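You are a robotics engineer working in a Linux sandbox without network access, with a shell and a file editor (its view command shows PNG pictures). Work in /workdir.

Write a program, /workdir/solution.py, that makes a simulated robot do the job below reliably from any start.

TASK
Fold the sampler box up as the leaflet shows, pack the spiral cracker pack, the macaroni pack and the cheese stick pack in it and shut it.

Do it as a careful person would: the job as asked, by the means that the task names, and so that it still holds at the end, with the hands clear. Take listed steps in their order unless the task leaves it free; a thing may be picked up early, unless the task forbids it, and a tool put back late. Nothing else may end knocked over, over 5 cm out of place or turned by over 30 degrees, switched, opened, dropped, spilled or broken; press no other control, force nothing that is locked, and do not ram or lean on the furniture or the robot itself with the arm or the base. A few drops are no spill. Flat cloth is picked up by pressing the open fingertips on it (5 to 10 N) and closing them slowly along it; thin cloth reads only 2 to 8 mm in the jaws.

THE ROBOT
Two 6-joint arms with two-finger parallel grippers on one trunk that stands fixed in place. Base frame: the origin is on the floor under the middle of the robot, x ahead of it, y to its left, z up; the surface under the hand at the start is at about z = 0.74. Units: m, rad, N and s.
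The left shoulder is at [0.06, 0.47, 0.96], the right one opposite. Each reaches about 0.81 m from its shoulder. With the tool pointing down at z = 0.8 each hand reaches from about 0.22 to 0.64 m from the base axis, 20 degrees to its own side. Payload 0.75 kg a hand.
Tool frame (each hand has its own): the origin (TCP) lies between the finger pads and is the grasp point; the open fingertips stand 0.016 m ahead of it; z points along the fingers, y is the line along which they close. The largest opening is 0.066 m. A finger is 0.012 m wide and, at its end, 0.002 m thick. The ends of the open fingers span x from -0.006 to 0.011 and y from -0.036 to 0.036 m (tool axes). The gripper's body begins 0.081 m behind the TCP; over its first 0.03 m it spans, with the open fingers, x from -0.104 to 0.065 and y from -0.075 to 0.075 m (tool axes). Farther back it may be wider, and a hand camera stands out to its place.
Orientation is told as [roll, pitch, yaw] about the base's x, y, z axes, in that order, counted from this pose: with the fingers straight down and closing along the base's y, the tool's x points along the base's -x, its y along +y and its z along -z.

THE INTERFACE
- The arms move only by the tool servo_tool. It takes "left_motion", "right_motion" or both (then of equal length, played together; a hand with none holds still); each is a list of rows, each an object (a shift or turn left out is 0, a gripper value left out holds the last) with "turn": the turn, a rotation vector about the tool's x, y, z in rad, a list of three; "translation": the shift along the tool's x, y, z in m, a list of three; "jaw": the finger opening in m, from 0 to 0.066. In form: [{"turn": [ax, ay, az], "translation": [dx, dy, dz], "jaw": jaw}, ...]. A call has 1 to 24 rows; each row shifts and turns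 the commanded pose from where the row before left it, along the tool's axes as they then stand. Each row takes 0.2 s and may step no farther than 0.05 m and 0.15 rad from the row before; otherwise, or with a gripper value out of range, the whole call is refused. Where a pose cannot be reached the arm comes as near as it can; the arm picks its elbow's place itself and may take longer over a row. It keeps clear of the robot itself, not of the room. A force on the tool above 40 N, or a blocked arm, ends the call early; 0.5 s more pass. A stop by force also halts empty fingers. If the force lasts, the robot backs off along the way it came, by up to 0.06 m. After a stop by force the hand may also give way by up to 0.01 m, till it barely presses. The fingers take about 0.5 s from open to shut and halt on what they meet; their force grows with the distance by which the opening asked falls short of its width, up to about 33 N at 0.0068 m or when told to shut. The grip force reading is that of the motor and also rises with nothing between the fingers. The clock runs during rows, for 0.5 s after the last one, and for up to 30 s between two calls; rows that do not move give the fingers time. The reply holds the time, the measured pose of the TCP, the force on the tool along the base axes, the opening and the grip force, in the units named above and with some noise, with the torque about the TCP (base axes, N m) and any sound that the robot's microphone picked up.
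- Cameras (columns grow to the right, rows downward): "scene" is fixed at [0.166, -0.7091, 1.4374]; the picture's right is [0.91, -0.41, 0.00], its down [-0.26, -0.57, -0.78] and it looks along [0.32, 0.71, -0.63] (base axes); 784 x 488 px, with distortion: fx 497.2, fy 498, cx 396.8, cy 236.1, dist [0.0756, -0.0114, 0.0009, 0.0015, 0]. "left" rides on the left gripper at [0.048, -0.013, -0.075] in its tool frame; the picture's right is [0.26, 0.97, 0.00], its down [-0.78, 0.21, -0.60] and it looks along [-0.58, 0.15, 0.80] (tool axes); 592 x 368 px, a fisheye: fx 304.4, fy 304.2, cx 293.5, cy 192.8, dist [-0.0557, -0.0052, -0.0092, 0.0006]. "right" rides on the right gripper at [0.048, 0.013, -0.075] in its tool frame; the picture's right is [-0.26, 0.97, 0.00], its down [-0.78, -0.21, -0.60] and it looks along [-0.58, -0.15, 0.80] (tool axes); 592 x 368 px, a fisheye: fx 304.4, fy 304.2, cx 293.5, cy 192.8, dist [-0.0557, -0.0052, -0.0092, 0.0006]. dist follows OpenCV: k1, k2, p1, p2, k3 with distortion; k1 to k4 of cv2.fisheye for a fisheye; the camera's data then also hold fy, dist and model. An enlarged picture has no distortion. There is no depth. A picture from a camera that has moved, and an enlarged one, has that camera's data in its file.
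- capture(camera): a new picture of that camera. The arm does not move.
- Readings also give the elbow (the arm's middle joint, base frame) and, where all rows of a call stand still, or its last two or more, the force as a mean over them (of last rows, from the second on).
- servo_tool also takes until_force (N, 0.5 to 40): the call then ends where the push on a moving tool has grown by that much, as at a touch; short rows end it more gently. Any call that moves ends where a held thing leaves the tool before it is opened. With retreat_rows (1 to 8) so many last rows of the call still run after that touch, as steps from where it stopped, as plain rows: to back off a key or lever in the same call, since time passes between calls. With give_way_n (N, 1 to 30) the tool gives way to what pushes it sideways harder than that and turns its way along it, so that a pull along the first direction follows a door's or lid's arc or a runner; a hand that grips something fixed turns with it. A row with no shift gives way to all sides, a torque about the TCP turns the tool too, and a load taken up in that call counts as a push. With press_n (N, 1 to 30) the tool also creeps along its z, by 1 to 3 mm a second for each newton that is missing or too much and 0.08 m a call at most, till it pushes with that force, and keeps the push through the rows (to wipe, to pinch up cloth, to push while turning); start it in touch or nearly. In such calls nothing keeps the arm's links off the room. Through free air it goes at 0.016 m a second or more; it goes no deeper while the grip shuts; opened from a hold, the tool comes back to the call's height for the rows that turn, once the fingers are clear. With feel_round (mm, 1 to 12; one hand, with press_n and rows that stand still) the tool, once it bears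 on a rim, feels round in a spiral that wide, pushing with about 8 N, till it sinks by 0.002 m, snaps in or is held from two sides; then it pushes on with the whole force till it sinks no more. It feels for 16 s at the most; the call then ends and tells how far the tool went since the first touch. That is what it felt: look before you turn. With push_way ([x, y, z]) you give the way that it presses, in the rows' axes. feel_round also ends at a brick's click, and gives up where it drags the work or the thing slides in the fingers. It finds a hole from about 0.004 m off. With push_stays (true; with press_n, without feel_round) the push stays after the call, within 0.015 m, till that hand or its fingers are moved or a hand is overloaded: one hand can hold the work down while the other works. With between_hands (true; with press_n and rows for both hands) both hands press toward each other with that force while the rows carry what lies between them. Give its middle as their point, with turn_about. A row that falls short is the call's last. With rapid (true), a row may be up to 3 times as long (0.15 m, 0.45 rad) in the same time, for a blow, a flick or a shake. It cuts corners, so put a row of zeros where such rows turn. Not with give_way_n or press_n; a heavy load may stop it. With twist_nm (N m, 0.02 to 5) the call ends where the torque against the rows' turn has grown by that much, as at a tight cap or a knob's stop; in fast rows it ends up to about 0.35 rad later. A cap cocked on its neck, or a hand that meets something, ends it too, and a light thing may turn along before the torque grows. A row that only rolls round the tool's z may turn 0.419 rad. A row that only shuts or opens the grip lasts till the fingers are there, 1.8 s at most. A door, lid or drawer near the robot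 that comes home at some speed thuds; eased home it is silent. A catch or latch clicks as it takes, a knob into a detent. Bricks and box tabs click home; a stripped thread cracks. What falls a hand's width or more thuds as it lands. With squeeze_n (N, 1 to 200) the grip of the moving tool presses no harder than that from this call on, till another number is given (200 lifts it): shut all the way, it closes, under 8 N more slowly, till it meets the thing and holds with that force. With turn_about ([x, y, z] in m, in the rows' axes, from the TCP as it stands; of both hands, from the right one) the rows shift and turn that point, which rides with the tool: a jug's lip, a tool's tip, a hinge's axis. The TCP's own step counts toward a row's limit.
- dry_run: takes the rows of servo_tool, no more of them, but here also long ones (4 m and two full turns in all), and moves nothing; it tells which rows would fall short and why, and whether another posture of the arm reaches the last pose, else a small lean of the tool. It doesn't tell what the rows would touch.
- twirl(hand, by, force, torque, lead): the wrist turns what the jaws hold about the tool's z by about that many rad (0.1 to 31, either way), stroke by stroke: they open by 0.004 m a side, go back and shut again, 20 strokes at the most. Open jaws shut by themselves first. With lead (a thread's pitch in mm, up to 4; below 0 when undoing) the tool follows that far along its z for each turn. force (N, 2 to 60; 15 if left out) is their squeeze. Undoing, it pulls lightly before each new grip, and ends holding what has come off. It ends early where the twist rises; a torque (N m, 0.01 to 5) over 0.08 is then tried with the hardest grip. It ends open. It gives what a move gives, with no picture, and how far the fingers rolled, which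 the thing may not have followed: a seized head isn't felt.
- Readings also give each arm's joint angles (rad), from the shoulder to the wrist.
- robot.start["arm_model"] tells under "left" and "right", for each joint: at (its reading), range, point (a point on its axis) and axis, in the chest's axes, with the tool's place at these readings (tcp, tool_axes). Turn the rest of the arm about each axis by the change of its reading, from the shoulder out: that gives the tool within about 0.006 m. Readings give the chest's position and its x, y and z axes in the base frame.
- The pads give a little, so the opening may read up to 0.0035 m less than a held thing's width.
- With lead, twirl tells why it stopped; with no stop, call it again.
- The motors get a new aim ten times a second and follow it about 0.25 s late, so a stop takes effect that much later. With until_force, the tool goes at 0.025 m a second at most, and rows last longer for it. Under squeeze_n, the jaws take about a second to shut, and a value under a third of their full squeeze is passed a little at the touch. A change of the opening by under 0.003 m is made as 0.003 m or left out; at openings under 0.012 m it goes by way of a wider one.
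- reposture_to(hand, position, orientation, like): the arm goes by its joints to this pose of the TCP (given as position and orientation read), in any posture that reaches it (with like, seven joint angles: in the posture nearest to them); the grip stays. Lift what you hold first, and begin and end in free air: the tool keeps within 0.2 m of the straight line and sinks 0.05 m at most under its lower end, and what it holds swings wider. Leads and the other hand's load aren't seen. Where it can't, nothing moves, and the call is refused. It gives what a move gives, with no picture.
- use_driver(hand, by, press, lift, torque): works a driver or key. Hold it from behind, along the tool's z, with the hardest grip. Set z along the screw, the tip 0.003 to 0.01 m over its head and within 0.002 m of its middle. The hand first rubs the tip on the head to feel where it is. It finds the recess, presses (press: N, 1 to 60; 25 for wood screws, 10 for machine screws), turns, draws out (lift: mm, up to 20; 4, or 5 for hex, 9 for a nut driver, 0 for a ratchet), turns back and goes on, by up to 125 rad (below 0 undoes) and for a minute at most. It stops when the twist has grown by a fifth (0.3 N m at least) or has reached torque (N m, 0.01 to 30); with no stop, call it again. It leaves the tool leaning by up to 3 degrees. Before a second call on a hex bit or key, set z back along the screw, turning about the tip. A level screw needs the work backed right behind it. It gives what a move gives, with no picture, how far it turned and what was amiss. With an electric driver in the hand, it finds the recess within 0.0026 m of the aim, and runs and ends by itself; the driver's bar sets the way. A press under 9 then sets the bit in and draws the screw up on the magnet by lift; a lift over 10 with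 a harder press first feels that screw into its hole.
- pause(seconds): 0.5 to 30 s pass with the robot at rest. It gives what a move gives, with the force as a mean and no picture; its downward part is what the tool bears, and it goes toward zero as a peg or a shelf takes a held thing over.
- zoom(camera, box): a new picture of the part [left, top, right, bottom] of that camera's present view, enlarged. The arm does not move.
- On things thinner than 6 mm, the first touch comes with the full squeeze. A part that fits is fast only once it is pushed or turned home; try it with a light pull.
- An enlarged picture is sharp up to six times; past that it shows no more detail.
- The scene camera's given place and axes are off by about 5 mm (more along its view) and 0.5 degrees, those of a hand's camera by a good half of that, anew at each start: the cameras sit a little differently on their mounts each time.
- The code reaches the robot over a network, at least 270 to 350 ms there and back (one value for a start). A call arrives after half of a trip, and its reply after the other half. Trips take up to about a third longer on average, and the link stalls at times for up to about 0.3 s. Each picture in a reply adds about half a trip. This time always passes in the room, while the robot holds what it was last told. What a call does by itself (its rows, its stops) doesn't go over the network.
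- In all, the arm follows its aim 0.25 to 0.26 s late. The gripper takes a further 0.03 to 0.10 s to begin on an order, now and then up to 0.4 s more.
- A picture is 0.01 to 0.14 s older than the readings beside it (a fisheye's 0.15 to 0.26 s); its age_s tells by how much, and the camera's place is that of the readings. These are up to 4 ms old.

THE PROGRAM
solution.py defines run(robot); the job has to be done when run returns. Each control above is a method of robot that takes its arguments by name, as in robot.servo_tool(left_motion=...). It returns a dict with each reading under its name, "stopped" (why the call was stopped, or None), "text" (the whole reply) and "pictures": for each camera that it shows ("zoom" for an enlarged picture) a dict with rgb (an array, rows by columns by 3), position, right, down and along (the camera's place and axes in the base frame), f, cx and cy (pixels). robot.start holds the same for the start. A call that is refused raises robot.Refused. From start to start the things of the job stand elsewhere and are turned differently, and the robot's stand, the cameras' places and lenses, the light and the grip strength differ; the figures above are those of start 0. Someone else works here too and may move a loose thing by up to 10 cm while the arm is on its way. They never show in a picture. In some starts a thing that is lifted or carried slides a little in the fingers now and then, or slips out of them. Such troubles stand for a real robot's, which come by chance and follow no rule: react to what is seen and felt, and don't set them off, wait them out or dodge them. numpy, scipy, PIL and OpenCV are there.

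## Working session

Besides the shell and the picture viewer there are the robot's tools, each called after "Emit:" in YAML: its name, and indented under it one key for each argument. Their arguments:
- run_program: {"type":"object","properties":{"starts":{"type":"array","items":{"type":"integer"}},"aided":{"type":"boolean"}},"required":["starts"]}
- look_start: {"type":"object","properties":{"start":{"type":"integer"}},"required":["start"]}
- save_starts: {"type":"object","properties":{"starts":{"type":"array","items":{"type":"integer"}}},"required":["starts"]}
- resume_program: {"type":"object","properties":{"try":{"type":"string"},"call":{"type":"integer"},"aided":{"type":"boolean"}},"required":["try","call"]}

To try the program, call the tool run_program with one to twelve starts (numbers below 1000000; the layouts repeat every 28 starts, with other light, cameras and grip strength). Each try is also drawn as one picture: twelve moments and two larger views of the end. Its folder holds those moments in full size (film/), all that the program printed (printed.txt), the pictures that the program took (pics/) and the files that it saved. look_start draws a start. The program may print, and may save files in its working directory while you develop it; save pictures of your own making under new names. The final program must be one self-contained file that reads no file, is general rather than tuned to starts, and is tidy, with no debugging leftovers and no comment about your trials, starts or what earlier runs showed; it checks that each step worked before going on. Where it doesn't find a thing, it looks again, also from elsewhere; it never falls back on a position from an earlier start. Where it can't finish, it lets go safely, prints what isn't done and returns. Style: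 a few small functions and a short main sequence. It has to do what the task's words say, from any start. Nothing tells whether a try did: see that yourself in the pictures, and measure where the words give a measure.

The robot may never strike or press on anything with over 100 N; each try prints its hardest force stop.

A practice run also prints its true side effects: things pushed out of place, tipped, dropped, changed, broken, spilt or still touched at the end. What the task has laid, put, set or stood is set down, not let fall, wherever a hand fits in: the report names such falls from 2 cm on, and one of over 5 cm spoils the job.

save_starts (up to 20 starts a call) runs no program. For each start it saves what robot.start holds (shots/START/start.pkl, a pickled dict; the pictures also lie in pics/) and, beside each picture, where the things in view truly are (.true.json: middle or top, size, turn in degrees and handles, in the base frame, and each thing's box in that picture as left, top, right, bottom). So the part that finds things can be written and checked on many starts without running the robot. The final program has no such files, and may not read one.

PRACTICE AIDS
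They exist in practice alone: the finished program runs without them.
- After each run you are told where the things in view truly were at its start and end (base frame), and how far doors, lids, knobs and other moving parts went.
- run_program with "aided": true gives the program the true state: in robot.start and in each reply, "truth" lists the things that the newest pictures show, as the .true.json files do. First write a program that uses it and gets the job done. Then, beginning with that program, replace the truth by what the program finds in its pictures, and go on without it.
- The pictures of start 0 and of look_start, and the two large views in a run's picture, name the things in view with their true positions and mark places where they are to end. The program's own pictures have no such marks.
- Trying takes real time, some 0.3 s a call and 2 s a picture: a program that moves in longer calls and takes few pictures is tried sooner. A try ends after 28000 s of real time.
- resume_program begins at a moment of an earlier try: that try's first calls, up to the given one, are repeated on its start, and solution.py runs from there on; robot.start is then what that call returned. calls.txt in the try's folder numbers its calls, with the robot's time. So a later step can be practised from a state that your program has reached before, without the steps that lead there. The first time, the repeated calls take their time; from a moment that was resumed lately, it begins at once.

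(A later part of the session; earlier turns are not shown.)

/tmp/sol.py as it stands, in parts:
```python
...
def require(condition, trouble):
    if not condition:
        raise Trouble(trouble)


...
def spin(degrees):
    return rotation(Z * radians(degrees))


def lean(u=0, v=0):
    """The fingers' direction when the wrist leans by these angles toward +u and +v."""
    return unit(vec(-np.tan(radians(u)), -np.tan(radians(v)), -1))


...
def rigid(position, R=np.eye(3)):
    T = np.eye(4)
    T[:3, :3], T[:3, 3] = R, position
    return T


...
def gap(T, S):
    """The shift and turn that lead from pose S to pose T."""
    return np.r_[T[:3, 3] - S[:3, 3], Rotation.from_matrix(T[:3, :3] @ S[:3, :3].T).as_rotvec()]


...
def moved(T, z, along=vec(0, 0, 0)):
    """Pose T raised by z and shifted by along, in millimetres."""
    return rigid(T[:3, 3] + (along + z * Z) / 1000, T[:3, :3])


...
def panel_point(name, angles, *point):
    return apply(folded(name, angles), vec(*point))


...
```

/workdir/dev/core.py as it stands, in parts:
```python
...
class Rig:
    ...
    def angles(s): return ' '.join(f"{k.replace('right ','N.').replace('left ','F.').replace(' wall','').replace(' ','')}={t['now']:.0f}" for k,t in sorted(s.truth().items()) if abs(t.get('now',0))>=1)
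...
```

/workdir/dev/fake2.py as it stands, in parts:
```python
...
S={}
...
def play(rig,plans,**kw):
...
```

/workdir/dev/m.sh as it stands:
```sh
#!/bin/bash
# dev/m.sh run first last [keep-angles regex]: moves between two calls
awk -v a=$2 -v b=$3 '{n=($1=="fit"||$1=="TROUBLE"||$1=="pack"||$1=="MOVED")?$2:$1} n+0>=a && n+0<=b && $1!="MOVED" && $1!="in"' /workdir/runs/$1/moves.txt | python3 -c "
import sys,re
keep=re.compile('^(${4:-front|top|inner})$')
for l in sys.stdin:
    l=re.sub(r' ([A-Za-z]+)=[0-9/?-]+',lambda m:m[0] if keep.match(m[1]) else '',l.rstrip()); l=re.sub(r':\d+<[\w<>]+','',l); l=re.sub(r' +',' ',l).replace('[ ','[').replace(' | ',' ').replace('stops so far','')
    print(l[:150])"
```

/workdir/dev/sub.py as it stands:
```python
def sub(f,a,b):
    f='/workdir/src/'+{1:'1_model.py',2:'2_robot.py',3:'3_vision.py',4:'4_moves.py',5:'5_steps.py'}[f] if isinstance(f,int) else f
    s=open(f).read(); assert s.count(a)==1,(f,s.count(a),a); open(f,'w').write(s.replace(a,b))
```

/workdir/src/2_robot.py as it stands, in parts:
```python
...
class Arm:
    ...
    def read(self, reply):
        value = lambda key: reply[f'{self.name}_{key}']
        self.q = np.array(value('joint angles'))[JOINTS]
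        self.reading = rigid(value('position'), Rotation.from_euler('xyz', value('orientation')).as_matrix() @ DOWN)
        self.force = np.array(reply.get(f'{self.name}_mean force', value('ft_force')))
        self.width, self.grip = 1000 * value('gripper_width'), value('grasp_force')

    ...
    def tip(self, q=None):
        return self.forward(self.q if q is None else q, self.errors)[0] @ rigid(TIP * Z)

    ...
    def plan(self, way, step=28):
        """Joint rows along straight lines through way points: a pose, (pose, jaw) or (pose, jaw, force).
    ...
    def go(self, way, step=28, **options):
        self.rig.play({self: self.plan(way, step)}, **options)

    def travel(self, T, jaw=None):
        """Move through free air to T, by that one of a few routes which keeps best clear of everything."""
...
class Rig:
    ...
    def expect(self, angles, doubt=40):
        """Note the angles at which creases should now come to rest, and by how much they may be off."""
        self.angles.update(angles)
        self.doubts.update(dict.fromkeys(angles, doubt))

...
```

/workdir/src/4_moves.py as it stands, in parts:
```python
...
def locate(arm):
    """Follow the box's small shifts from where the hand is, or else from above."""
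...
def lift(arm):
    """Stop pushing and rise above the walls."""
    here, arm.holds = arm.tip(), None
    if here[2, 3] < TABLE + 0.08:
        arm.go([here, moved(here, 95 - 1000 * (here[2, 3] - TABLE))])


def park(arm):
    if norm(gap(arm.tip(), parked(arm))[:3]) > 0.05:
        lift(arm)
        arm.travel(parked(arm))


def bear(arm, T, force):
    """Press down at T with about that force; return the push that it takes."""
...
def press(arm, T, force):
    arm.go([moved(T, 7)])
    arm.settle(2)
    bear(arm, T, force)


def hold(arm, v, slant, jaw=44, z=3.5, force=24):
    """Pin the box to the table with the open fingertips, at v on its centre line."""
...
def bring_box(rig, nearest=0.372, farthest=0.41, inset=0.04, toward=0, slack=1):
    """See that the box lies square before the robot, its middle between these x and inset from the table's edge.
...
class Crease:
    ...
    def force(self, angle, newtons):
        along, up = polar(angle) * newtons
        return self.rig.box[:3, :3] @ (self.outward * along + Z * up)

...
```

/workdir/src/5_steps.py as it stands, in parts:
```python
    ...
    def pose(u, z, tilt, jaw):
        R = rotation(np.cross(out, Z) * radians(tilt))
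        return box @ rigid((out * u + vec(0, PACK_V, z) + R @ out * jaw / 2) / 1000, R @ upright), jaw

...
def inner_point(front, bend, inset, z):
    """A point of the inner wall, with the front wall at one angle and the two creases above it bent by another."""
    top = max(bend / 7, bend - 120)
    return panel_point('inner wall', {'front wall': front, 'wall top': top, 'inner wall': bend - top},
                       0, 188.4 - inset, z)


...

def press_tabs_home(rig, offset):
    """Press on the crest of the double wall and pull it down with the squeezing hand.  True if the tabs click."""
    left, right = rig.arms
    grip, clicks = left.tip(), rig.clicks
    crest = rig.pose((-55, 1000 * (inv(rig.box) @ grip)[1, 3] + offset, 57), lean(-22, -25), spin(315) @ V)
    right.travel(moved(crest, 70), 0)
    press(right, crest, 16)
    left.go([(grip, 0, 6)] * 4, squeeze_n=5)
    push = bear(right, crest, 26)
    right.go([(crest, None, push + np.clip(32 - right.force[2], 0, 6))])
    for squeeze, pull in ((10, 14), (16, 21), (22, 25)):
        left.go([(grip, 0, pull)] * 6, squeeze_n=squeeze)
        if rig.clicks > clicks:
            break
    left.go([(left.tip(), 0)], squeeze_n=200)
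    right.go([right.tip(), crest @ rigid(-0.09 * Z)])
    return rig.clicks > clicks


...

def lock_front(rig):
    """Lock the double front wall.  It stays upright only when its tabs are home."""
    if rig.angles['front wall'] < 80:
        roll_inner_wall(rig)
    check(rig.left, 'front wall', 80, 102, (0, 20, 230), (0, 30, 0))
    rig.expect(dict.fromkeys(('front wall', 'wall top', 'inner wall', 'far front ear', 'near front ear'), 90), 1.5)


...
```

```bash
cd /workdir && dev/m.sh 064_start29 309 341; echo; dev/m.sh 064_start20 293 315
```

```text
 fit 309 inspect 0.5 m242 w0.00 m247 w0.00 err [0.8 -1.1 0.2] front=48/- inner=36/32
310 travel l[46 159 117] e[1 -3 2] F[-6 2 1] w57.7 g0 front=49 top=1 inner=32 (387,39,-0.1)
 fit 311 locate 0.6 m108 w0.00 err [1.1 -1.9 -0.1]
312 roll_inner_wall l[48 68 45] e[3 -0 6] F[-5 5 4] w37.1 g0 front=90 top=14 inner=94 (387,39,-0.0)
313 roll_inner_wall l[50 76 31] e[5 -3 11] F[-4 5 12] w15.1 g18 front=91 top=27 inner=134 (387,39,-0.0)
314 roll_inner_wall l[50 76 30] e[-0 -0 -0] F[-2 2 -0] w14.1 g15 front=91 top=31 inner=132 (387,39,-0.0)
315 roll_inner_wall l[50 77 30] e[0 1 -1] F[-6 6 2] w13.9 g14 front=91 top=33 inner=132 (387,39,-0.0)
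316 roll_inner_wall l[50 78 30] e[0 1 0] F[-4 5 7] w11.8 g23 front=91 top=39 inner=130 (387,39,-0.0)
317 roll_inner_wall l[50 79 29] e[-0 1 -1] F[-3 4 7] w9.9 g23 front=91 top=49 inner=126 (387,39,-0.0)
318 lift r[-2 -115 93] e[-1 -2 -2] F[0 -0 -4] w44.0 g0 front=91 top=54 inner=124 (387,38,-0.7)
319 travel r[-55 75 124] e[0 -1 -3] F[-3 -8 0] w0.0 g10 front=90 top=58 inner=121 (386,38,-1.5)
320 press r[-57 76 61] e[-2 -1 -3] F[2 2 2] w0.0 g11 front=90 top=58 inner=121 (386,38,-1.4)
321 settle r[-53 75 63] e[2 -1 -1] F[-2 -5 1] w0.0 g10 front=90 top=58 inner=121 (386,38,-1.5)
322 settle r[-54 77 63] e[1 0 -1] F[1 5 -2] w0.0 g11 front=90 top=58 inner=121 (386,38,-1.5)
323 bear r[-53 76 57] e[2 -0 0] F[0 1 15] w0.0 g10 front=90 top=59 inner=120 (386,38,-1.7)
324 press_tabs_home l[48 80 23] e[-1 1 -5] F[3 -2 6] w9.0 g4 front=90 top=61 inner=119 (386,39,-1.5)
325 bear r[-53 77 56] e[2 0 -1] F[1 -0 26] w0.0 g10 front=90 top=68 inner=112 (386,39,-1.5)
326 press_tabs_home r[-53 76 55] e[2 -0 -2] F[-1 -1 33] w0.0 g10 front=90 top=69 inner=111 (386,39,-1.5)
327 press_tabs_home l[44 82 10] e[-6 3 -18] F[1 -3 11] w9.0 g9 front=90 top=71 inner=109 (387,40,-0.8)
328 press_tabs_home l[42 82 6] e[-7 3 -22] F[1 -3 17] w9.0 g14 front=90 top=72 inner=109 (387,41,-0.7)
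329 press_tabs_home l[42 82 6] e[-7 3 -22] F[6 -7 20] w8.5 g23 front=90 top=75 inner=105 (387,41,-0.9)
330 press_tabs_home l[43 81 5] e[0 -1 -1] F[-5 4 -4] w8.5 g23 front=90 top=77 inner=104 (386,41,-1.0)
331 press_tabs_home r[-85 40 130] e[1 -1 -4] F[3 8 -2] w0.0 g10 front=90 top=76 inner=105 (385,41,-2.4)
332 travel r[-52 75 126] e[3 1 -1] F[-3 -8 0] w0.0 g10 front=90 top=75 inner=105 (385,41,-2.4)
333 press r[-52 76 65] e[3 1 1] F[0 1 2] w0.0 g10 front=90 top=75 inner=105 (386,41,-2.5)
334 settle r[-55 74 62] e[-0 -1 -2] F[2 2 0] w0.0 g11 front=90 top=75 inner=105 (386,41,-2.3)
335 settle r[-57 75 61] e[-2 0 -3] F[3 8 -3] w0.0 g11 front=90 top=75 inner=105 (386,40,-2.4)
336 settle r[-55 74 63] e[-0 -0 -1] F[4 6 -3] w0.0 g10 front=90 top=75 inner=105 (386,40,-2.4)
337 bear r[-59 65 38] e[-4 -10 -19] F[2 1 2] w0.0 g10 front=90 top=75 inner=106 (386,40,-2.7)
 TROUBLE 337 the fingers find nothing to press on bear:145 front=90 top=75 inner=106
338 withdraw l[44 77 10] e[0 -3 1] F[-3 2 -0] w28.8 g1 front=88 top=56 inner=101 (386,47,-2.7)
339 withdraw l[47 76 40] e[-6 -4 -7] F[-1 -0 -4] w29.3 g2 front=88 top=54 inner=102 (391,48,-1.1)
340 lift l[42 75 89] e[-6 -2 -6] F[1 -1 -4] w28.8 g1 front=87 top=51 inner=97 (391,49,-0.5)
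341 travel l[-91 376 265] e[-2 -6 5] F[4 -2 2] w28.6 g0 front=52 top=41 inner=76 (387,59,-6.3)

293 roll_inner_wall l[46 66 45] e[1 -2 5] F[-5 5 5] w36.2 g1 front=91 top=17 inner=88 (433,45,0.5)
295 roll_inner_wall l[50 75 31] e[5 -3 11] F[-6 6 7] w13.1 g25 r[1 -112 1] e[1 -0 -3] F[-1 -2 30] w43.6 g0 front=91 top=30 inner=133 (433,44,0.4)
295 roll_inner_wall l[50 75 31] e[5 -3 11] F[-6 6 7] w13.1 g25 front=91 top=30 inner=133 (433,44,0.4)
296 roll_inner_wall l[50 76 31] e[-0 1 -0] F[-9 7 6] w12.2 g21 front=91 top=35 inner=131 (433,44,0.4)
297 roll_inner_wall l[50 76 30] e[0 1 -1] F[-7 7 6] w10.2 g32 front=91 top=42 inner=129 (433,44,0.4)
298 lift r[0 -113 90] e[-1 -1 -5] F[0 -1 -3] w43.6 g0 front=91 top=52 inner=125 (435,42,0.6)
299 travel r[-61 75 123] e[-6 1 -4] F[-4 -8 -0] w0.0 g23 front=91 top=57 inner=122 (436,42,0.7)
300 press r[-60 74 61] e[-5 0 -3] F[1 1 2] w0.0 g22 front=91 top=57 inner=122 (436,42,0.8)
301 settle r[-51 72 64] e[4 -2 -0] F[-4 -8 1] w0.0 g23 front=91 top=57 inner=122 (436,42,0.7)
302 settle r[-54 75 62] e[1 1 -2] F[3 6 -1] w0.0 g23 front=91 top=58 inner=122 (436,41,0.8)
303 settle r[-56 72 60] e[-1 -2 -4] F[1 2 -2] w0.0 g23 front=91 top=58 inner=122 (436,41,0.8)
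304 bear r[-55 73 55] e[-0 -1 -2] F[-0 -3 15] w0.0 g22 front=90 top=58 inner=121 (436,41,0.8)
305 press_tabs_home l[52 76 29] e[1 -0 -1] F[-7 7 9] w8.6 g8 front=90 top=59 inner=120 (436,41,0.7)
306 bear r[-54 71 54] e[1 -3 -3] F[2 1 23] w0.0 g23 front=90 top=67 inner=113 (436,42,0.5)
307 bear r[-54 71 54] e[1 -3 -3] F[0 0 28] w0.0 g23 front=90 top=68 inner=112 (436,41,0.5)
308 press_tabs_home r[-54 72 52] e[1 -2 -5] F[3 5 35] w0.0 g22 front=90 top=71 inner=109 (436,41,0.5)
309 press_tabs_home l[48 76 15] e[-3 -0 -15] F[6 -6 12] w9.4 g8 front=90 top=94 inner=87 (436,42,0.8) : click, click
310 press_tabs_home l[48 76 16] e[0 -0 1] F[-12 10 -7] w8.3 g33 front=90 top=94 inner=86 (436,42,1.0)
311 press_tabs_home r[-88 36 134] e[-2 -2 0] F[4 7 -2] w0.0 g22 front=90 top=94 inner=86 (438,38,1.1)
312 travel r[-142 -461 262] e[-5 2 2] F[2 1 3] w0.0 g23 front=90 top=94 inner=86 (439,37,1.3)
313 roll_inner_wall l[49 65 88] e[0 -6 -2] F[1 -0 -3] w66.0 g0 front=90 top=93 inner=86 (440,35,1.7)
314 travel l[3 24 129] e[1 -4 2] F[-9 7 -0] w66.0 g0 front=90 top=93 inner=86 (440,35,1.7)
 fit 315 inspect 0.5 m120 w0.00 m113 w0.00 err [-0.5 5.4 -0.1] front=95/90
```

```bash
cd /workdir && dev/m.sh 064_start55 313 350; echo; dev/m.sh 064_start4 292 315
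```

```text
313 roll_inner_wall l[51 76 34] e[6 -2 14] F[-8 8 12] w13.2 g22 front=91 top=29 inner=134 (438,46,-0.0)
314 roll_inner_wall l[51 76 33] e[-0 0 -0] F[-10 7 2] w12.2 g20 front=91 top=35 inner=131 (438,46,-0.0)
315 roll_inner_wall l[51 77 33] e[0 1 0] F[-7 5 6] w11.5 g18 front=91 top=39 inner=130 (438,46,-0.0)
316 roll_inner_wall l[51 77 32] e[-0 0 -1] F[-10 8 6] w10.9 g16 front=91 top=43 inner=128 (438,46,-0.0)
317 roll_inner_wall l[51 79 32] e[0 1 -1] F[-10 7 7] w9.2 g25 front=91 top=50 inner=125 (438,46,-0.0)
318 lift r[-1 -114 89] e[0 -0 -6] F[-1 -0 -3] w43.9 g0 front=91 top=56 inner=123 (439,46,-0.3)
319 travel r[-54 77 125] e[1 1 -2] F[-6 -10 -0] w0.0 g18 front=90 top=58 inner=121 (439,46,-0.3)
320 press r[-54 77 61] e[1 1 -3] F[-0 1 2] w0.0 g18 front=90 top=58 inner=121 (439,46,-0.2)
321 settle r[-56 77 60] e[-1 0 -4] F[4 8 -2] w0.0 g18 front=90 top=58 inner=121 (439,46,-0.2)
322 settle r[-56 75 59] e[-1 -1 -5] F[5 12 -2] w0.0 g18 front=90 top=58 inner=121 (439,46,-0.4)
323 settle r[-55 75 61] e[0 -2 -3] F[4 9 -3] w0.0 g18 front=90 top=58 inner=121 (439,46,-0.6)
324 bear r[-54 75 56] e[1 -2 -1] F[1 5 12] w0.0 g18 front=90 top=59 inner=121 (439,46,-0.6)
325 bear r[-54 75 56] e[1 -2 -1] F[-0 -2 16] w0.0 g18 front=90 top=59 inner=120 (439,46,-0.6)
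326 press_tabs_home l[52 79 27] e[0 -0 -5] F[-6 5 7] w9.0 g5 front=90 top=66 inner=114 (439,46,-0.6)
327 bear r[-53 74 55] e[2 -3 -2] F[-1 0 24] w0.0 g18 front=90 top=68 inner=112 (439,46,-0.6)
328 press_tabs_home r[-54 75 55] e[1 -2 -2] F[-0 0 33] w0.0 g18 front=90 top=69 inner=111 (439,46,-0.6)
329 press_tabs_home l[48 80 14] e[-3 1 -17] F[4 -5 12] w9.0 g10 front=90 top=71 inner=109 (439,47,-0.0)
330 press_tabs_home l[47 81 8] e[-5 2 -23] F[6 -7 16] w8.6 g14 front=90 top=71 inner=109 (439,47,0.1)
331 press_tabs_home l[46 81 8] e[-5 2 -23] F[10 -9 22] w8.4 g25 front=90 top=72 inner=109 (439,47,0.1)
332 press_tabs_home l[47 81 7] e[0 -0 -1] F[-11 7 -7] w8.4 g25 front=90 top=79 inner=101 (439,47,0.1)
333 press_tabs_home r[-82 37 135] e[4 -4 1] F[5 8 -1] w0.0 g18 front=90 top=79 inner=102 (441,46,-0.7)
334 travel r[-52 71 133] e[3 -2 6] F[-7 -11 -1] w0.0 g18 front=90 top=78 inner=102 (442,46,-0.7)
335 press r[-51 71 71] e[4 -2 7] F[1 1 2] w0.0 g18 front=90 top=78 inner=102 (442,46,-0.7)
336 settle r[-53 72 65] e[2 -1 1] F[-5 -10 1] w0.0 g18 front=90 top=78 inner=102 (442,45,-0.7)
337 settle r[-54 74 65] e[1 1 1] F[-1 -3 2] w0.0 g18 front=90 top=78 inner=102 (442,45,-0.8)
338 bear r[-56 73 55] e[-1 -0 -2] F[0 -3 13] w0.0 g19 front=90 top=78 inner=102 (442,45,-0.5)
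339 bear r[-56 73 55] e[-1 0 -2] F[0 -3 18] w0.0 g17 front=90 top=78 inner=102 (442,45,-0.5)
340 press_tabs_home l[50 79 6] e[0 1 -5] F[-2 2 6] w9.2 g4 front=90 top=81 inner=100 (442,45,-0.6) : click, click
341 bear r[-55 73 54] e[0 -0 -3] F[1 2 25] w0.0 g18 front=90 top=81 inner=100 (442,45,-0.6)
342 press_tabs_home r[-55 73 54] e[0 0 -3] F[-2 -5 35] w0.0 g17 front=90 top=86 inner=94 (442,45,-0.6)
343 press_tabs_home l[50 79 5] e[0 1 -6] F[0 0 18] w9.0 g10 front=90 top=91 inner=90 (442,46,-0.6)
344 press_tabs_home l[49 78 6] e[-1 -1 0] F[-1 1 -4] w8.4 g25 front=90 top=92 inner=89 (442,46,-0.2)
345 press_tabs_home r[-87 37 130] e[-1 -0 -3] F[4 8 -1] w0.0 g18 front=90 top=92 inner=89 (443,45,-0.9)
346 travel r[-143 -464 257] e[-4 3 -3] F[4 3 1] w0.0 g18 front=90 top=91 inner=89 (443,44,-0.8)
347 roll_inner_wall l[51 76 73] e[-0 -1 -4] F[-0 1 -2] w65.9 g0 front=89 top=89 inner=90 (443,44,-0.8)
348 lift l[51 76 89] e[0 1 -6] F[1 1 -3] w65.9 g0 front=89 top=89 inner=90 (443,44,-0.8)
349 travel l[3 27 124] e[1 -0 -3] F[2 -1 -2] w65.9 g0 front=89 top=89 inner=90 (443,44,-0.8)
 fit 350 inspect 0.5 m124 w0.00 m114 w0.00 err [-0.4 6.7 -0.2] front=95/89

292 roll_inner_wall l[49 76 33] e[-0 0 1] F[-2 2 -1] w11.5 g21 front=91 top=37 inner=130 (387,34,0.2)
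293 roll_inner_wall l[49 77 34] e[-0 1 1] F[-3 3 -1] w9.5 g33 front=91 top=45 inner=128 (387,34,0.2)
294 lift r[1 -114 94] e[1 -0 -1] F[-1 -0 -3] w44.0 g0 front=91 top=53 inner=124 (386,33,-0.3)
295 travel r[-55 75 129] e[0 0 2] F[-4 -8 1] w0.0 g26 front=91 top=57 inner=122 (386,32,-0.7)
296 press r[-55 76 66] e[0 2 2] F[1 1 2] w0.0 g26 front=91 top=57 inner=122 (386,32,-0.7)
297 settle r[-50 72 63] e[5 -2 -1] F[0 1 1] w0.0 g25 front=91 top=57 inner=122 (386,32,-0.7)
298 settle r[-53 73 63] e[2 -2 -1] F[-0 2 -1] w0.0 g25 front=91 top=57 inner=122 (386,32,-0.8)
299 settle r[-55 74 63] e[0 -0 -1] F[4 5 -2] w0.0 g25 front=91 top=57 inner=122 (386,32,-0.7)
300 bear r[-55 74 57] e[0 0 -0] F[1 1 12] w0.0 g25 front=91 top=58 inner=122 (387,32,-0.1)
301 bear r[-55 74 56] e[-0 0 -1] F[2 3 18] w0.0 g26 front=90 top=58 inner=121 (387,32,-0.3)
302 press_tabs_home l[51 78 32] e[2 1 -2] F[2 -1 6] w8.7 g6 front=90 top=60 inner=119 (388,33,-0.1)
303 bear r[-54 74 55] e[1 -0 -2] F[-2 -6 26] w0.0 g25 front=90 top=68 inner=112 (388,33,-0.1)
304 press_tabs_home r[-54 74 55] e[1 -0 -2] F[-1 -3 33] w0.0 g26 front=90 top=69 inner=111 (388,33,-0.1)
305 press_tabs_home l[48 79 22] e[-1 2 -12] F[5 -5 12] w9.0 g10 front=90 top=71 inner=109 (388,34,0.3)
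306 press_tabs_home l[46 79 18] e[-3 3 -16] F[7 -7 18] w8.7 g16 front=90 top=71 inner=109 (388,34,0.5)
307 press_tabs_home l[46 80 16] e[-3 4 -18] F[9 -9 21] w9.0 g20 front=90 top=88 inner=93 (388,34,0.5) : click, click
308 press_tabs_home l[46 79 16] e[-0 -1 -0] F[-4 2 -6] w8.4 g34 front=90 top=91 inner=89 (388,34,0.5)
309 press_tabs_home r[-87 39 133] e[-1 1 -0] F[3 7 -2] w0.0 g26 front=90 top=91 inner=90 (388,34,-0.3)
310 travel r[-93 -454 259] e[-6 1 -1] F[3 1 -0] w0.0 g25 front=90 top=91 inner=90 (388,34,-0.6)
311 roll_inner_wall l[47 78 88] e[-1 1 -1] F[-1 0 -3] w65.5 g0 front=89 top=89 inner=90 (388,34,-0.7)
312 travel l[-0 26 127] e[-3 -2 1] F[-8 7 1] w65.5 g0 front=89 top=89 inner=90 (388,34,-0.7)
 fit 313 inspect 2.5 m104 w0.00 m104 w0.00 err [-1. 0. 0.1] front=89/89
314 travel l[-55 51 152] e[-3 1 -3] F[4 -6 -1] w65.5 g0 front=89 top=89 inner=90 (388,34,-0.7)
 fit 315 inspect 0.5 m333 w0.00 m331 w0.00 err [-1.5 0.7 0.3]
```

```bash
cd /workdir && dev/m.sh 064_start29 360 376 'front|top|inner|Nf|Ff'; echo; dev/m.sh 064_start25 306 345 'front|top|inner' | cut -c1-120
```

```text
 fit 360 locate 1.3 m40 w0.00 err [0.9 -3.4 1.8] inner=83/74
361 press r[-1 -109 16] e[-1 3 5] F[0 1 2] w44.5 g0 Ff=88 Nf=88 (395,43,-2.1)
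362 settle r[2 -111 13] e[2 1 2] F[-0 1 3] w44.5 g0 Ff=88 Nf=88 (395,43,-2.1)
363 settle r[1 -115 10] e[1 -3 -1] F[-3 -3 3] w44.5 g0 Ff=88 Nf=88 (395,43,-2.1)
364 settle r[-2 -110 11] e[-2 2 0] F[-3 -3 2] w44.5 g0 Ff=88 Nf=88 (395,43,-2.1)
365 bear r[-2 -110 3] e[-2 2 -0] F[-1 -1 26] w44.1 g0 Ff=88 Nf=88 (396,43,-2.1)
366 travel l[45 84 91] e[0 -3 1] F[-5 4 1] w65.9 g0 Ff=88 Nf=88 front=50 top=41 inner=74 (396,43,-1.9)
 fit 367 locate 0.8 m99 w0.00 err [0.2 -0.7 -0. ]
368 roll_inner_wall l[45 65 41] e[0 -3 1] F[-6 3 2] w35.8 g0 Ff=105 Nf=105 front=31 top=52 inner=103 (398,42,-3.0)
369 roll_inner_wall l[42 75 21] e[-3 -3 1] F[-9 6 3] w2.1 g22 Ff=92 Nf=92 front=24 top=56 inner=115 (398,42,-3.0)
370 roll_inner_wall l[42 75 20] e[-0 0 -0] F[-4 5 6] w2.1 g23 Ff=92 Nf=92 front=24 top=56 inner=115 (398,42,-3.0)
371 lift r[-5 -113 94] e[-2 1 -1] F[0 -1 -3] w44.5 g0 Ff=92 Nf=92 front=24 top=56 inner=116 (397,43,-4.2)
372 travel r[-85 -466 260] e[-4 -1 0] F[3 1 1] w44.5 g0 Ff=92 Nf=92 front=25 top=56 inner=116 (397,43,-4.6)
373 roll_inner_wall l[36 88 84] e[-5 -2 -6] F[7 -6 -2] w65.9 g0 Ff=99 Nf=98 front=36 top=58 inner=115 (400,73,-2.6)
374 travel l[-2 25 125] e[-4 -2 -2] F[-9 7 -1] w65.9 g0 Ff=99 Nf=98 front=36 top=58 inner=115 (400,73,-2.6)
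 fit 375 inspect 0.5 m110 w0.01 m89 w0.04 err [-0.2 -1.8 0. ] Nf=90/98 front=39/36 top=36?/58 inner=61?/115
 TROUBLE 375 the front wall stands at 39 degrees check:1454 Ff=99 Nf=98 front=36 top=58 inner=115
376 withdraw l[-11 -6 121] e[-6 -2 -4] F[1 -1 1] w65.9 g0 Ff=99 Nf=98 front=36 top=58 inner=115 (400,73,-2.6)

 fit 306 locate 1.0 m102 w0.00 err [-0. 0.5 -0.1]
307 roll_inner_wall l[45 67 44] e[-0 -1 4] F[-5 5 4] w36.7 g1 front=91 top=14 inner=94 (389,38,-0.9)
309 roll_inner_wall l[47 76 30] e[2 -3 10] F[-4 4 7] w14.3 g17 r[2 -115 3] e[1 -1 -1] F[-3 -5 23] w44.1 g0 front=91 top=
309 roll_inner_wall l[47 76 30] e[2 -3 10] F[-4 4 7] w14.3 g17 front=91 top=29 inner=133 (389,38,-0.9)
310 roll_inner_wall l[46 76 29] e[-0 0 -0] F[9 -7 2] w13.3 g16 front=91 top=34 inner=132 (389,38,-0.9)
311 roll_inner_wall l[46 77 29] e[-0 1 -1] F[9 -8 1] w12.9 g15 front=91 top=37 inner=130 (389,38,-0.9)
312 roll_inner_wall l[45 79 28] e[-1 1 -0] F[9 -7 0] w10.5 g22 front=91 top=45 inner=128 (388,38,-0.4)
313 roll_inner_wall l[45 79 27] e[-1 1 -1] F[9 -7 1] w9.1 g22 front=91 top=52 inner=124 (388,38,-0.5)
314 lift r[3 -112 95] e[2 2 -0] F[-1 -0 -4] w44.1 g0 front=91 top=56 inner=122 (389,37,0.9)
315 travel r[-55 78 128] e[-0 1 1] F[-3 -8 1] w0.0 g17 front=90 top=58 inner=121 (389,37,1.4)
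316 press r[-56 79 63] e[-1 1 -1] F[0 -0 2] w0.0 g18 front=90 top=58 inner=121 (389,37,1.5)
317 bear r[-55 79 55] e[-0 1 -2] F[-1 -2 14] w0.0 g17 front=90 top=58 inner=121 (389,37,1.5)
318 bear r[-56 78 52] e[-1 1 -5] F[-1 0 15] w0.0 g17 front=90 top=58 inner=121 (390,36,2.4)
319 press_tabs_home l[42 81 24] e[-3 1 -4] F[3 -3 6] w9.1 g4 front=90 top=59 inner=120 (390,37,2.6)
320 bear r[-56 78 52] e[-1 1 -5] F[-1 1 25] w0.0 g18 front=90 top=59 inner=120 (391,37,3.8)
321 press_tabs_home r[-56 78 52] e[-1 1 -5] F[-2 -3 33] w0.0 g17 front=90 top=59 inner=120 (391,37,3.8)
322 press_tabs_home l[39 82 19] e[-5 2 -10] F[3 -4 13] w8.8 g10 front=90 top=60 inner=120 (391,37,3.8)
323 press_tabs_home l[37 82 11] e[-7 2 -17] F[5 -6 17] w8.8 g14 front=90 top=60 inner=119 (391,37,4.0)
324 press_tabs_home l[37 82 11] e[-8 2 -18] F[8 -8 22] w8.4 g22 front=90 top=61 inner=119 (391,37,4.1)
325 press_tabs_home l[37 82 10] e[0 -1 -0] F[2 -3 -7] w8.4 g22 front=90 top=61 inner=119 (391,37,4.1)
326 press_tabs_home r[-82 42 132] e[4 0 -1] F[2 8 -2] w0.0 g17 front=90 top=60 inner=119 (391,38,3.8)
327 travel r[-52 77 130] e[3 0 3] F[-4 -9 0] w0.0 g17 front=90 top=60 inner=119 (391,38,3.8)
328 press r[-52 77 67] e[3 1 3] F[-0 1 2] w0.0 g18 front=90 top=60 inner=120 (391,38,3.7)
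329 settle r[-53 77 64] e[2 1 0] F[-0 1 2] w0.0 g18 front=90 top=60 inner=120 (391,38,3.7)
330 settle r[-56 75 60] e[-1 -1 -4] F[3 6 -2] w0.0 g17 front=90 top=60 inner=120 (391,38,3.7)
331 settle r[-54 77 64] e[1 0 0] F[-1 -1 -3] w0.0 g18 front=90 top=60 inner=120 (391,38,3.7)
332 bear r[-56 77 53] e[-1 0 -4] F[1 3 12] w0.0 g17 front=90 top=60 inner=120 (391,36,4.2)
333 bear r[-56 77 53] e[-1 0 -4] F[-3 -6 18] w0.0 g17 front=90 top=60 inner=120 (391,36,4.2)
334 press_tabs_home l[36 82 7] e[-1 0 -5] F[4 -3 8] w9.1 g7 front=90 top=60 inner=119 (392,37,4.6)
335 bear r[-56 76 52] e[-1 -0 -5] F[4 8 22] w0.0 g17 front=90 top=60 inner=119 (392,37,4.7)
336 bear r[-56 76 52] e[-1 -0 -5] F[5 12 30] w0.0 g17 front=90 top=60 inner=119 (392,37,4.7)
337 press_tabs_home r[-56 76 52] e[-1 -0 -5] F[0 3 31] w0.0 g17 front=90 top=60 inner=119 (392,37,4.7)
338 press_tabs_home l[35 82 3] e[-2 0 -9] F[6 -5 15] w9.1 g10 front=90 top=61 inner=119 (392,37,4.8)
339 press_tabs_home l[35 82 4] e[-2 0 -8] F[6 -6 23] w8.8 g13 front=90 top=61 inner=119 (392,37,4.9)
340 press_tabs_home l[35 82 4] e[-2 0 -8] F[6 -6 30] w8.8 g22 front=90 top=61 inner=119 (392,37,4.9)
341 press_tabs_home l[34 82 3] e[-0 0 -1] F[7 -5 -5] w8.8 g22 front=90 top=61 inner=119 (392,37,4.9)
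342 press_tabs_home r[-83 40 132] e[3 -0 -2] F[2 7 -2] w0.0 g18 front=90 top=60 inner=119 (392,36,4.8)
343 travel r[-56 81 126] e[-1 -0 -1] F[-4 -9 0] w0.0 g18 front=90 top=60 inner=119 (392,36,4.8)
344 press r[-56 82 64] e[-1 1 0] F[-0 0 2] w0.0 g18 front=90 top=60 inner=119 (392,36,4.8)
345 bear r[-57 80 50] e[-2 -1 -7] F[-1 1 11] w0.0 g17 front=90 top=60 inner=119 (392,35,4.9)
```

```bash
cd /workdir && cp -r src dev/src_064 && cat > /tmp/e1.py <<'EOF'
import sys; sys.path.insert(0,'dev')
from sub import sub
s=open('src/5_steps.py').read()
a=s.index('def press_tabs_home'); b=s.index('def lock_front')
new='''def press_tabs_home(rig):
    """Press on the crest of the double wall while the left hand squeezes it, then with both hands."""
    left, right = rig.arms
    crest = lambda: rig.pose((-55, 74, 57), lean(-22, -25), spin(315) @ V)
    rig.expect({'front wall': 90.5, 'wall top': 58, 'inner wall': 121}, 1.5)
    lift(right)
    right.travel(moved(crest(), 70), 0)
    locate(right)
    press(right, crest(), 16)
    left.go([(left.tip(), 0, 6)] * 4, squeeze_n=5)
    bear(right, crest(), 27)
    grip, clicks = left.tip(), rig.clicks
    beside = rig.pose((52, 1000 * (inv(rig.box) @ grip)[1, 3] - 4, 56), lean(10, 0), spin(ROLL) @ V)
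    left.go([(grip, 22)] * 3 + [moved(grip, 1000 * gap(beside, grip)[2] + 14), (moved(beside, 14), 0)] +
            [moved(beside, 10)] * 2, squeeze_n=200)
    press(left, beside, 28)
    if rig.clicks == clicks:
        rig.play({arm: arm.plan([(arm.tip(arm.aim), None, np.clip(33 - arm.force[2], 0, 7) - arm.push[2])] * 5)
                  for arm in rig.arms})
    rig.play({arm: arm.plan([arm.tip(), arm.tip() @ rigid(-0.06 * Z)]) for arm in rig.arms})


ROLL = 40


def roll_inner_wall(rig):
    """Roll the inner wall over the ears, squeeze the double wall and lock it with its tabs."""
    arm = rig.left
    bring_box(rig, inset=0.065, toward=0.4, slack=1.3)
    hold(rig.right, -112, 25)

    def inside(front, bend, slant, outside=None, inset=18, off=0):
        point = inner_point(front, bend, inset, -1.5 - off) + 45 * U
        jaw = (outside - point[1]) / np.cos(radians(slant)) if outside else 56
        return rig.pose(point, lean(0, slant), V, -jaw), jaw

    def outside(front, off=0):
        return rig.pose(panel_point('front wall', {'front wall': front}, 45, 124, -off), lean(0, 45), V, 66), 66

    if rig.angles['wall top'] + rig.angles['inner wall'] < 65:
        way = [inside(52, 32, 25, off=14), inside(52, 32, 25), inside(70, 48, 25), inside(85, 70, 25),
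               inside(90, 90, 25, 98), inside(90, 105, 25, 90)]
    else:
        way = [outside(45, 20), outside(55), outside(75), outside(91)]
    arm.travel(moved(way[0][0], 50), way[0][1])
    locate(arm)
    try:
        arm.go(way + [inside(90, 120, 22, 85)], 12)
        wall = rig.pose((45, 83.5, 20), lean(10, 0), V, 10)
        arm.go([inside(90, 135, 18, 84, 16), inside(90, 150, 12, 84, 14), inside(90, 165, 5, 84, 14), (wall, 12)] +
               [(wall, 0)] * 3, 5, squeeze_n=200)
        for _ in range(4):
            arm.go([(arm.tip(), 0, 3)] * 6)
            if arm.width < 10.5:
                break
        require(7 < arm.width < 14, 'the fingers do not hold the double wall')
        press_tabs_home(rig)
    except Trouble:
        rig.expect({'front wall': 50, 'inner wall': 75})
        rig.expect({'wall top': 38}, 5)
        arm.go([(arm.tip(), jaw) for jaw in (20, 35, 50, 66, 66)] + [moved(arm.tip(), 70, 15 * V)])
        raise
    park(rig.right)
    rig.expect({'wall top': 90, 'inner wall': 90}, 1.5)
    rig.expect({'front wall': 89.5})


'''
open('src/5_steps.py','w').write(s[:a]+new+s[b:])
EOF
python3 /tmp/e1.py; cat dev/fake2.py | head -120
```

```text
# offline kinematic check of src/*.py: python3 dev/fake2.py [-v] [-x X] starts...
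import sys,os,glob,json,pickle,time,traceback
import numpy as np
src=''.join(open(f).read() for f in sorted(glob.glob('/workdir/src/[0-9]_*.py')))
G={'__name__':'sol'}; exec(compile(src,'sol','exec'),G); globals().update({k:v for k,v in G.items() if not k.startswith('__')})
VERB='-v' in sys.argv
def truth(s):
    T={}
    for f in glob.glob(f'/workdir/shots/{s}/pics/*.true.json'):
        d=json.load(open(f)); d=d if isinstance(d,list) else d.get('things',d)
        for t in d: T[t['name']]=t
    return T
S={}
def caller():
    f=sys._getframe(2); names=[]
    while f:
        if f.f_code.co_filename=='sol' and f.f_code.co_name not in('go','play','persist','run'): names.append(f.f_code.co_name+(':%d'%f.f_lineno if not names else ''))
        f=f.f_back
    return '<'.join(names[:3])
def play(rig,plans,**kw):
    rows={}
    for arm,plan in plans.items():
        starts=[arm.sent]+[q for q,_ in plan]
        rows[arm]=[(p,j) for st,(q,j) in zip(starts,plan) for p in arm.between(st,q)]
    n=max(map(len,rows.values())); st={}; who=caller()
    def note(k,v): st[k]=min(st.get(k,9),v)
    things=rig.things() if who.startswith('travel') and rig.place is not None else None
    for i in range(n):
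        for arm,pl in rows.items():
            q,j=pl[min(i,len(pl)-1)]; arm.q=arm.sent=q
            if j is not None: arm.width=max(j,3)
        if rig.leaflet is None or (i%2 and i<n-1): continue
        for arm in rows:
            q=arm.q if (i<n-1 and not np.any(arm.push)) else arm.aim; h=arm.name[0]
            note(h+'lim',np.minimum(q-arm.limits[0],arm.limits[1]-q).min()+0.05); note(h+'q4',q[4]); note(h+'elbow',q[2])
            hand,fore,dist=arm.body(q,arm.width); oh,of,od=arm.other.body(arm.other.aim if arm.other not in rows or np.any(arm.other.push) else arm.other.q,arm.other.width)
            note(h+'room',min(S['room'](hand).min(),S['room'](fore).min()-0.04)); note(h+'plat',np.maximum(hand[:,0]-0.185,hand[:,2]-0.84).min())
            note(h+'hands',min(dist(oh),od(hand))); note(h+'arms',min(dist(of)-.035,od(fore)-.035,np.linalg.norm(fore[:,None]-of,axis=2).min()-.07))
            note(h+'body',hand[:120,2].min()-0.74)
            if things is not None: note(h+'things',dist(things))
    for arm in rows:
        arm.q=arm.aim; arm.reading=arm.forward(arm.q)[0]; arm.force=-arm.push*1.5; arm.grip=5
        if arm.width<4 and 'close_on' in who and 'pick_up' in who: arm.width=37
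        if arm.width<4 and who.startswith('roll_inner'): arm.width=10
    rig.clicks+=1; S['t']+=0.2*n+0.9*((n+23)//24); S['calls']+=(n+23)//24
    lim={'lim':0.08,'q4':0.25,'elbow':0.3,'hands':0.008,'arms':0.01,'plat':0.008,'room':0.012,'body':0.005,'things':0.008}
    bad={k:round(float(v),3) for k,v in st.items() if v<lim[k[1:]]}
    if bad or VERB: print('   ',S['step'],'|',who,*([f'{a.name[0]}{np.round(a.q,2)}' for a in rows] if VERB else []),*[f'{k}={v}' for k,v in bad.items()])
class FView:
    def __init__(s,rig,arm=None):
        s.arm=arm; S['pics']+=1; S['t']+=0.5
        if arm: 
            m=axes(unit(vec(-0.58,0.15*arm.side,0.8)),vec(0.26*arm.side,0.97,0)); s.pose=arm.tip()@rigid(vec(0.048,-0.013*arm.side,-0.075-TIP),m)
def f_fit_box(rig,views,guesses,spread): return 0.001
def f_fit_pack(rig,view,name):
    if name in rig.packs and name in S['moved']: S['packs'][name]=rig.packs[name]
    T=S['packs'][name]; p=apply(np.linalg.inv(view.pose),T[:3,3])
    return T if p[2]>0 and np.hypot(p[0],p[1])/p[2]<0.9 else None
def f_survey(rig):
    t=S['truth']; b=t['sampler box']; rig.place=vec(*b['centre'][:2],np.radians((b['yaw']+360)%360-180))
    rig.edge=0.205+0.05*int('2212221001201122022230210113'[S.get('s',13)]); yc=t['sampler box leaflet']['centre'][1] if 'sampler box leaflet' in t else rig.place[1]-0.1
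    rig.leaflet=(rig.edge+0.34,yc-0.21,yc+0.21); rig.ends=(yc-0.66,yc+0.66)
    foot=rig.leaflet
    def room(points):
        x,y,z=points.T; sheet=np.maximum(foot[0]-0.005+0.25*np.minimum(z-TABLE,0.35)-x,np.maximum(y-foot[2],foot[1]-y)); return np.minimum(sheet,rig.edge+0.435-x)
    S['room']=room
    if 'cal' in sys.argv:
        rig.play({arm:arm.plan([parked(arm)]) for arm in rig.arms}); keep=rig.leaflet; rig.leaflet=rig.edge+0.335,-1,1
        for arm in rig.arms:
            for T in calibration_poses(arm): arm.travel(T)
            park(arm)
        rig.leaflet=keep
    else: rig.play({arm:arm.plan([parked(arm)]) for arm in rig.arms})
carry_=G['carry']
def f_carry(arm,name,a,b,into_box=False):
    r=carry_(arm,name,a,b,into_box); rig=arm.rig
    S['moved'].add(name); S['packs'][name]=rig.packs[name]
    return r
pinch=Crease.pinch
Crease.pinch=lambda *a: pinch(*a) or True
Crease.felt_angle=lambda s:160
Rig.play=play; Rig.pause=lambda rig,s:S.__setitem__('t',S['t']+s+0.4)
G.update(rough_place=lambda v,p,*a:p,View=FView,fit_box=f_fit_box,fit_pack=f_fit_pack,carry=f_carry)
for s in [int(a) for a in sys.argv[1:] if a.isdigit()]:
    class R: start=pickle.load(open(f'/workdir/shots/{s}/start.pkl','rb'))
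    t=truth(s); S.update(s=s,truth=t,t=0,calls=0,pics=0,moved=set(),packs={n:lying((*t[n]['centre'][:2],np.radians(t[n]['yaw']))) if n in t else lying((.45,.5 if 'cheese' not in n else -.45,0)) for n in LABELS})
    rig=Rig(R); t0=time.time(); print('START',s)
    for what,step,*args in STEPS:
        S['step']=what
        try: (f_survey if step is survey else step)(rig,*args)
        except Trouble as e:
            tb=traceback.extract_tb(sys.exc_info()[2]); print('  TROUBLE',what,e,'<'.join(f'{f.name}:{f.lineno}' for f in tb[::-1][1:5])); 
            if step in(survey,find_packs) or 'far side' in what: break
            try: withdraw(rig)
            except Trouble as e: print('  withdraw',e)
        if what=='fold the far side up': print('    place',np.round(rig.place,3),'edge',rig.edge)
    print(f"  robot {S['t']:.0f}s calls {S['calls']} pics {S['pics']} cpu {time.time()-t0:.0f}s")
```

```bash
cd /workdir && python3 - <<'EOF'
import sys; sys.path.insert(0,'dev')
from sub import sub
sub(5,"""    grip, clicks = left.tip(), rig.clicks
""","""    grip = left.tip()
""")
sub(5,"""    crest = lambda: rig.pose((-55, 74, 57), lean(-22, -25), spin(315) @ V)
""","""    crest, clicks = lambda: rig.pose((-55, 74, 57), lean(-22, -25), spin(315) @ V), rig.clicks
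""")
sub(5,"""    rig.play({arm: arm.plan([arm.tip(), arm.tip() @ rigid(-0.06 * Z)]) for arm in rig.arms})
""","""    rig.play({arm: arm.plan([arm.tip(), arm.tip() @ rigid(-0.06 * Z)]) for arm in rig.arms})
    require(rig.clicks > clicks, 'the tabs do not click home')
""")
s=open('dev/fake2.py').read()
s=s.replace("        S['step']=what\n","        S['step']=what\n        if os.environ.get('ONLY') and step is not survey and step is not find_packs and os.environ['ONLY'] not in what: continue\n")
s=s.replace("    lim={'lim':0.08,","    if os.environ.get('GAPS') and any(k in who for k in os.environ['GAPS'].split('|')): print('   ',who,*[f'{k}={v:.3f}' for k,v in st.items() if k[1:] in('hands','arms','body','elbow','q4')])\n    lim={'lim':0.08,")
open('dev/fake2.py','w').write(s)
EOF
for r in 40 -40; do sed -i "s/^ROLL = .*/ROLL = $r/" src/5_steps.py; echo ROLL $r; ONLY='inner wall' GAPS='press_tabs' python3 dev/fake2.py 4 20 2>&1 | cut -c1-170; done
```

```text
ROLL 40
START 4
    lift:967<press_tabs_home<roll_inner_wall rq4=0.564 relbow=1.649 rhands=0.090 rarms=0.142 rbody=0.043
    travel:382<press_tabs_home<roll_inner_wall rq4=0.749 relbow=1.138 rhands=0.039 rarms=0.047 rbody=0.164
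    press:990<press_tabs_home<roll_inner_wall rq4=0.613 relbow=1.161 rhands=0.033 rarms=0.056 rbody=0.101
    bear:979<press<press_tabs_home rq4=0.599 relbow=1.190 rhands=0.032 rarms=0.078 rbody=0.094
    bear:985<press<press_tabs_home rq4=0.599 relbow=1.190 rhands=0.032 rarms=0.078 rbody=0.094
    press_tabs_home:1400<roll_inner_wall<lock_front lq4=1.279 lelbow=1.085 lhands=0.032 larms=0.078 lbody=0.102
    bear:979<press_tabs_home<roll_inner_wall rq4=0.599 relbow=1.190 rhands=0.032 rarms=0.078 rbody=0.094
    press_tabs_home:1404<roll_inner_wall<lock_front lq4=1.279 lelbow=0.999 lhands=0.020 larms=0.078 lbody=0.102
    press:990<press_tabs_home<roll_inner_wall lq4=1.398 lelbow=1.001 lhands=0.027 larms=0.102 lbody=0.141
    bear:979<press<press_tabs_home lq4=1.383 lelbow=1.007 lhands=0.028 larms=0.098 lbody=0.134
    press_tabs_home:1410<roll_inner_wall<lock_front lq4=1.381 lelbow=0.860 lhands=0.022 larms=0.108 lbody=0.111 rq4=0.603 relbow=1.208 rhands=0.022 rarms=0.108 rbody=0.07
  robot 122s calls 45 pics 11 cpu 1s
START 20
    lift:967<press_tabs_home<roll_inner_wall rq4=0.663 relbow=1.456 rhands=0.090 rarms=0.142 rbody=0.041
    travel:382<press_tabs_home<roll_inner_wall rq4=0.835 relbow=0.925 rhands=0.039 rarms=0.040 rbody=0.164
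    press:990<press_tabs_home<roll_inner_wall rq4=0.696 relbow=0.953 rhands=0.033 rarms=0.048 rbody=0.101
    bear:979<press<press_tabs_home rq4=0.683 relbow=0.987 rhands=0.032 rarms=0.073 rbody=0.094
    bear:985<press<press_tabs_home rq4=0.683 relbow=0.987 rhands=0.032 rarms=0.073 rbody=0.094
    press_tabs_home:1400<roll_inner_wall<lock_front lq4=1.383 lelbow=0.891 lhands=0.032 larms=0.073 lbody=0.102
    bear:979<press_tabs_home<roll_inner_wall rq4=0.683 relbow=0.987 rhands=0.032 rarms=0.073 rbody=0.094
    press_tabs_home:1404<roll_inner_wall<lock_front lq4=1.383 lelbow=0.777 lhands=0.020 larms=0.073 lbody=0.102
    press:990<press_tabs_home<roll_inner_wall lq4=1.511 lelbow=0.780 lhands=0.027 larms=0.095 lbody=0.141
    bear:979<press<press_tabs_home lq4=1.496 lelbow=0.787 lhands=0.028 larms=0.091 lbody=0.134
    press_tabs_home:1410<roll_inner_wall<lock_front lq4=1.494 lelbow=0.564 lhands=0.022 larms=0.109 lbody=0.110 rq4=0.678 relbow=0.996 rhands=0.022 rarms=0.109 rbody=0.05
  robot 101s calls 34 pics 9 cpu 1s
ROLL -40
START 4
    lift:967<press_tabs_home<roll_inner_wall rq4=0.564 relbow=1.649 rhands=0.090 rarms=0.142 rbody=0.043
    travel:382<press_tabs_home<roll_inner_wall rq4=0.749 relbow=1.138 rhands=0.039 rarms=0.047 rbody=0.164
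    press:990<press_tabs_home<roll_inner_wall rq4=0.613 relbow=1.161 rhands=0.033 rarms=0.056 rbody=0.101
    bear:979<press<press_tabs_home rq4=0.599 relbow=1.190 rhands=0.032 rarms=0.078 rbody=0.094
    bear:985<press<press_tabs_home rq4=0.599 relbow=1.190 rhands=0.032 rarms=0.078 rbody=0.094
    press_tabs_home:1400<roll_inner_wall<lock_front lq4=1.279 lelbow=1.085 lhands=0.032 larms=0.078 lbody=0.102
    bear:979<press_tabs_home<roll_inner_wall rq4=0.599 relbow=1.190 rhands=0.032 rarms=0.078 rbody=0.094
    press_tabs_home:1404<roll_inner_wall<lock_front lq4=1.279 lelbow=0.997 lhands=0.018 larms=0.078 lbody=0.102
    press:990<press_tabs_home<roll_inner_wall lq4=1.399 lelbow=1.000 lhands=0.036 larms=0.102 lbody=0.141
    bear:979<press<press_tabs_home lq4=1.384 lelbow=1.006 lhands=0.037 larms=0.098 lbody=0.134
    press_tabs_home:1410<roll_inner_wall<lock_front lq4=1.382 lelbow=0.859 lhands=0.038 larms=0.108 lbody=0.114 rq4=0.603 relbow=1.208 rhands=0.038 rarms=0.108 rbody=0.07
  robot 123s calls 45 pics 11 cpu 1s
START 20
    lift:967<press_tabs_home<roll_inner_wall rq4=0.663 relbow=1.456 rhands=0.090 rarms=0.142 rbody=0.041
    travel:382<press_tabs_home<roll_inner_wall rq4=0.835 relbow=0.925 rhands=0.039 rarms=0.040 rbody=0.164
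    press:990<press_tabs_home<roll_inner_wall rq4=0.696 relbow=0.953 rhands=0.033 rarms=0.048 rbody=0.101
    bear:979<press<press_tabs_home rq4=0.683 relbow=0.987 rhands=0.032 rarms=0.073 rbody=0.094
    bear:985<press<press_tabs_home rq4=0.683 relbow=0.987 rhands=0.032 rarms=0.073 rbody=0.094
    press_tabs_home:1400<roll_inner_wall<lock_front lq4=1.383 lelbow=0.891 lhands=0.032 larms=0.073 lbody=0.102
    bear:979<press_tabs_home<roll_inner_wall rq4=0.683 relbow=0.987 rhands=0.032 rarms=0.073 rbody=0.094
    press_tabs_home:1404<roll_inner_wall<lock_front lq4=1.383 lelbow=0.776 lhands=0.018 larms=0.073 lbody=0.102
    press:990<press_tabs_home<roll_inner_wall lq4=1.512 lelbow=0.780 lhands=0.036 larms=0.094 lbody=0.141
    bear:979<press<press_tabs_home lq4=1.497 lelbow=0.787 lhands=0.037 larms=0.091 lbody=0.134
    press_tabs_home:1410<roll_inner_wall<lock_front lq4=1.495 lelbow=0.563 lhands=0.038 larms=0.109 lbody=0.112 rq4=0.678 relbow=0.996 rhands=0.038 rarms=0.109 rbody=0.05
  robot 102s calls 34 pics 9 cpu 1s
```

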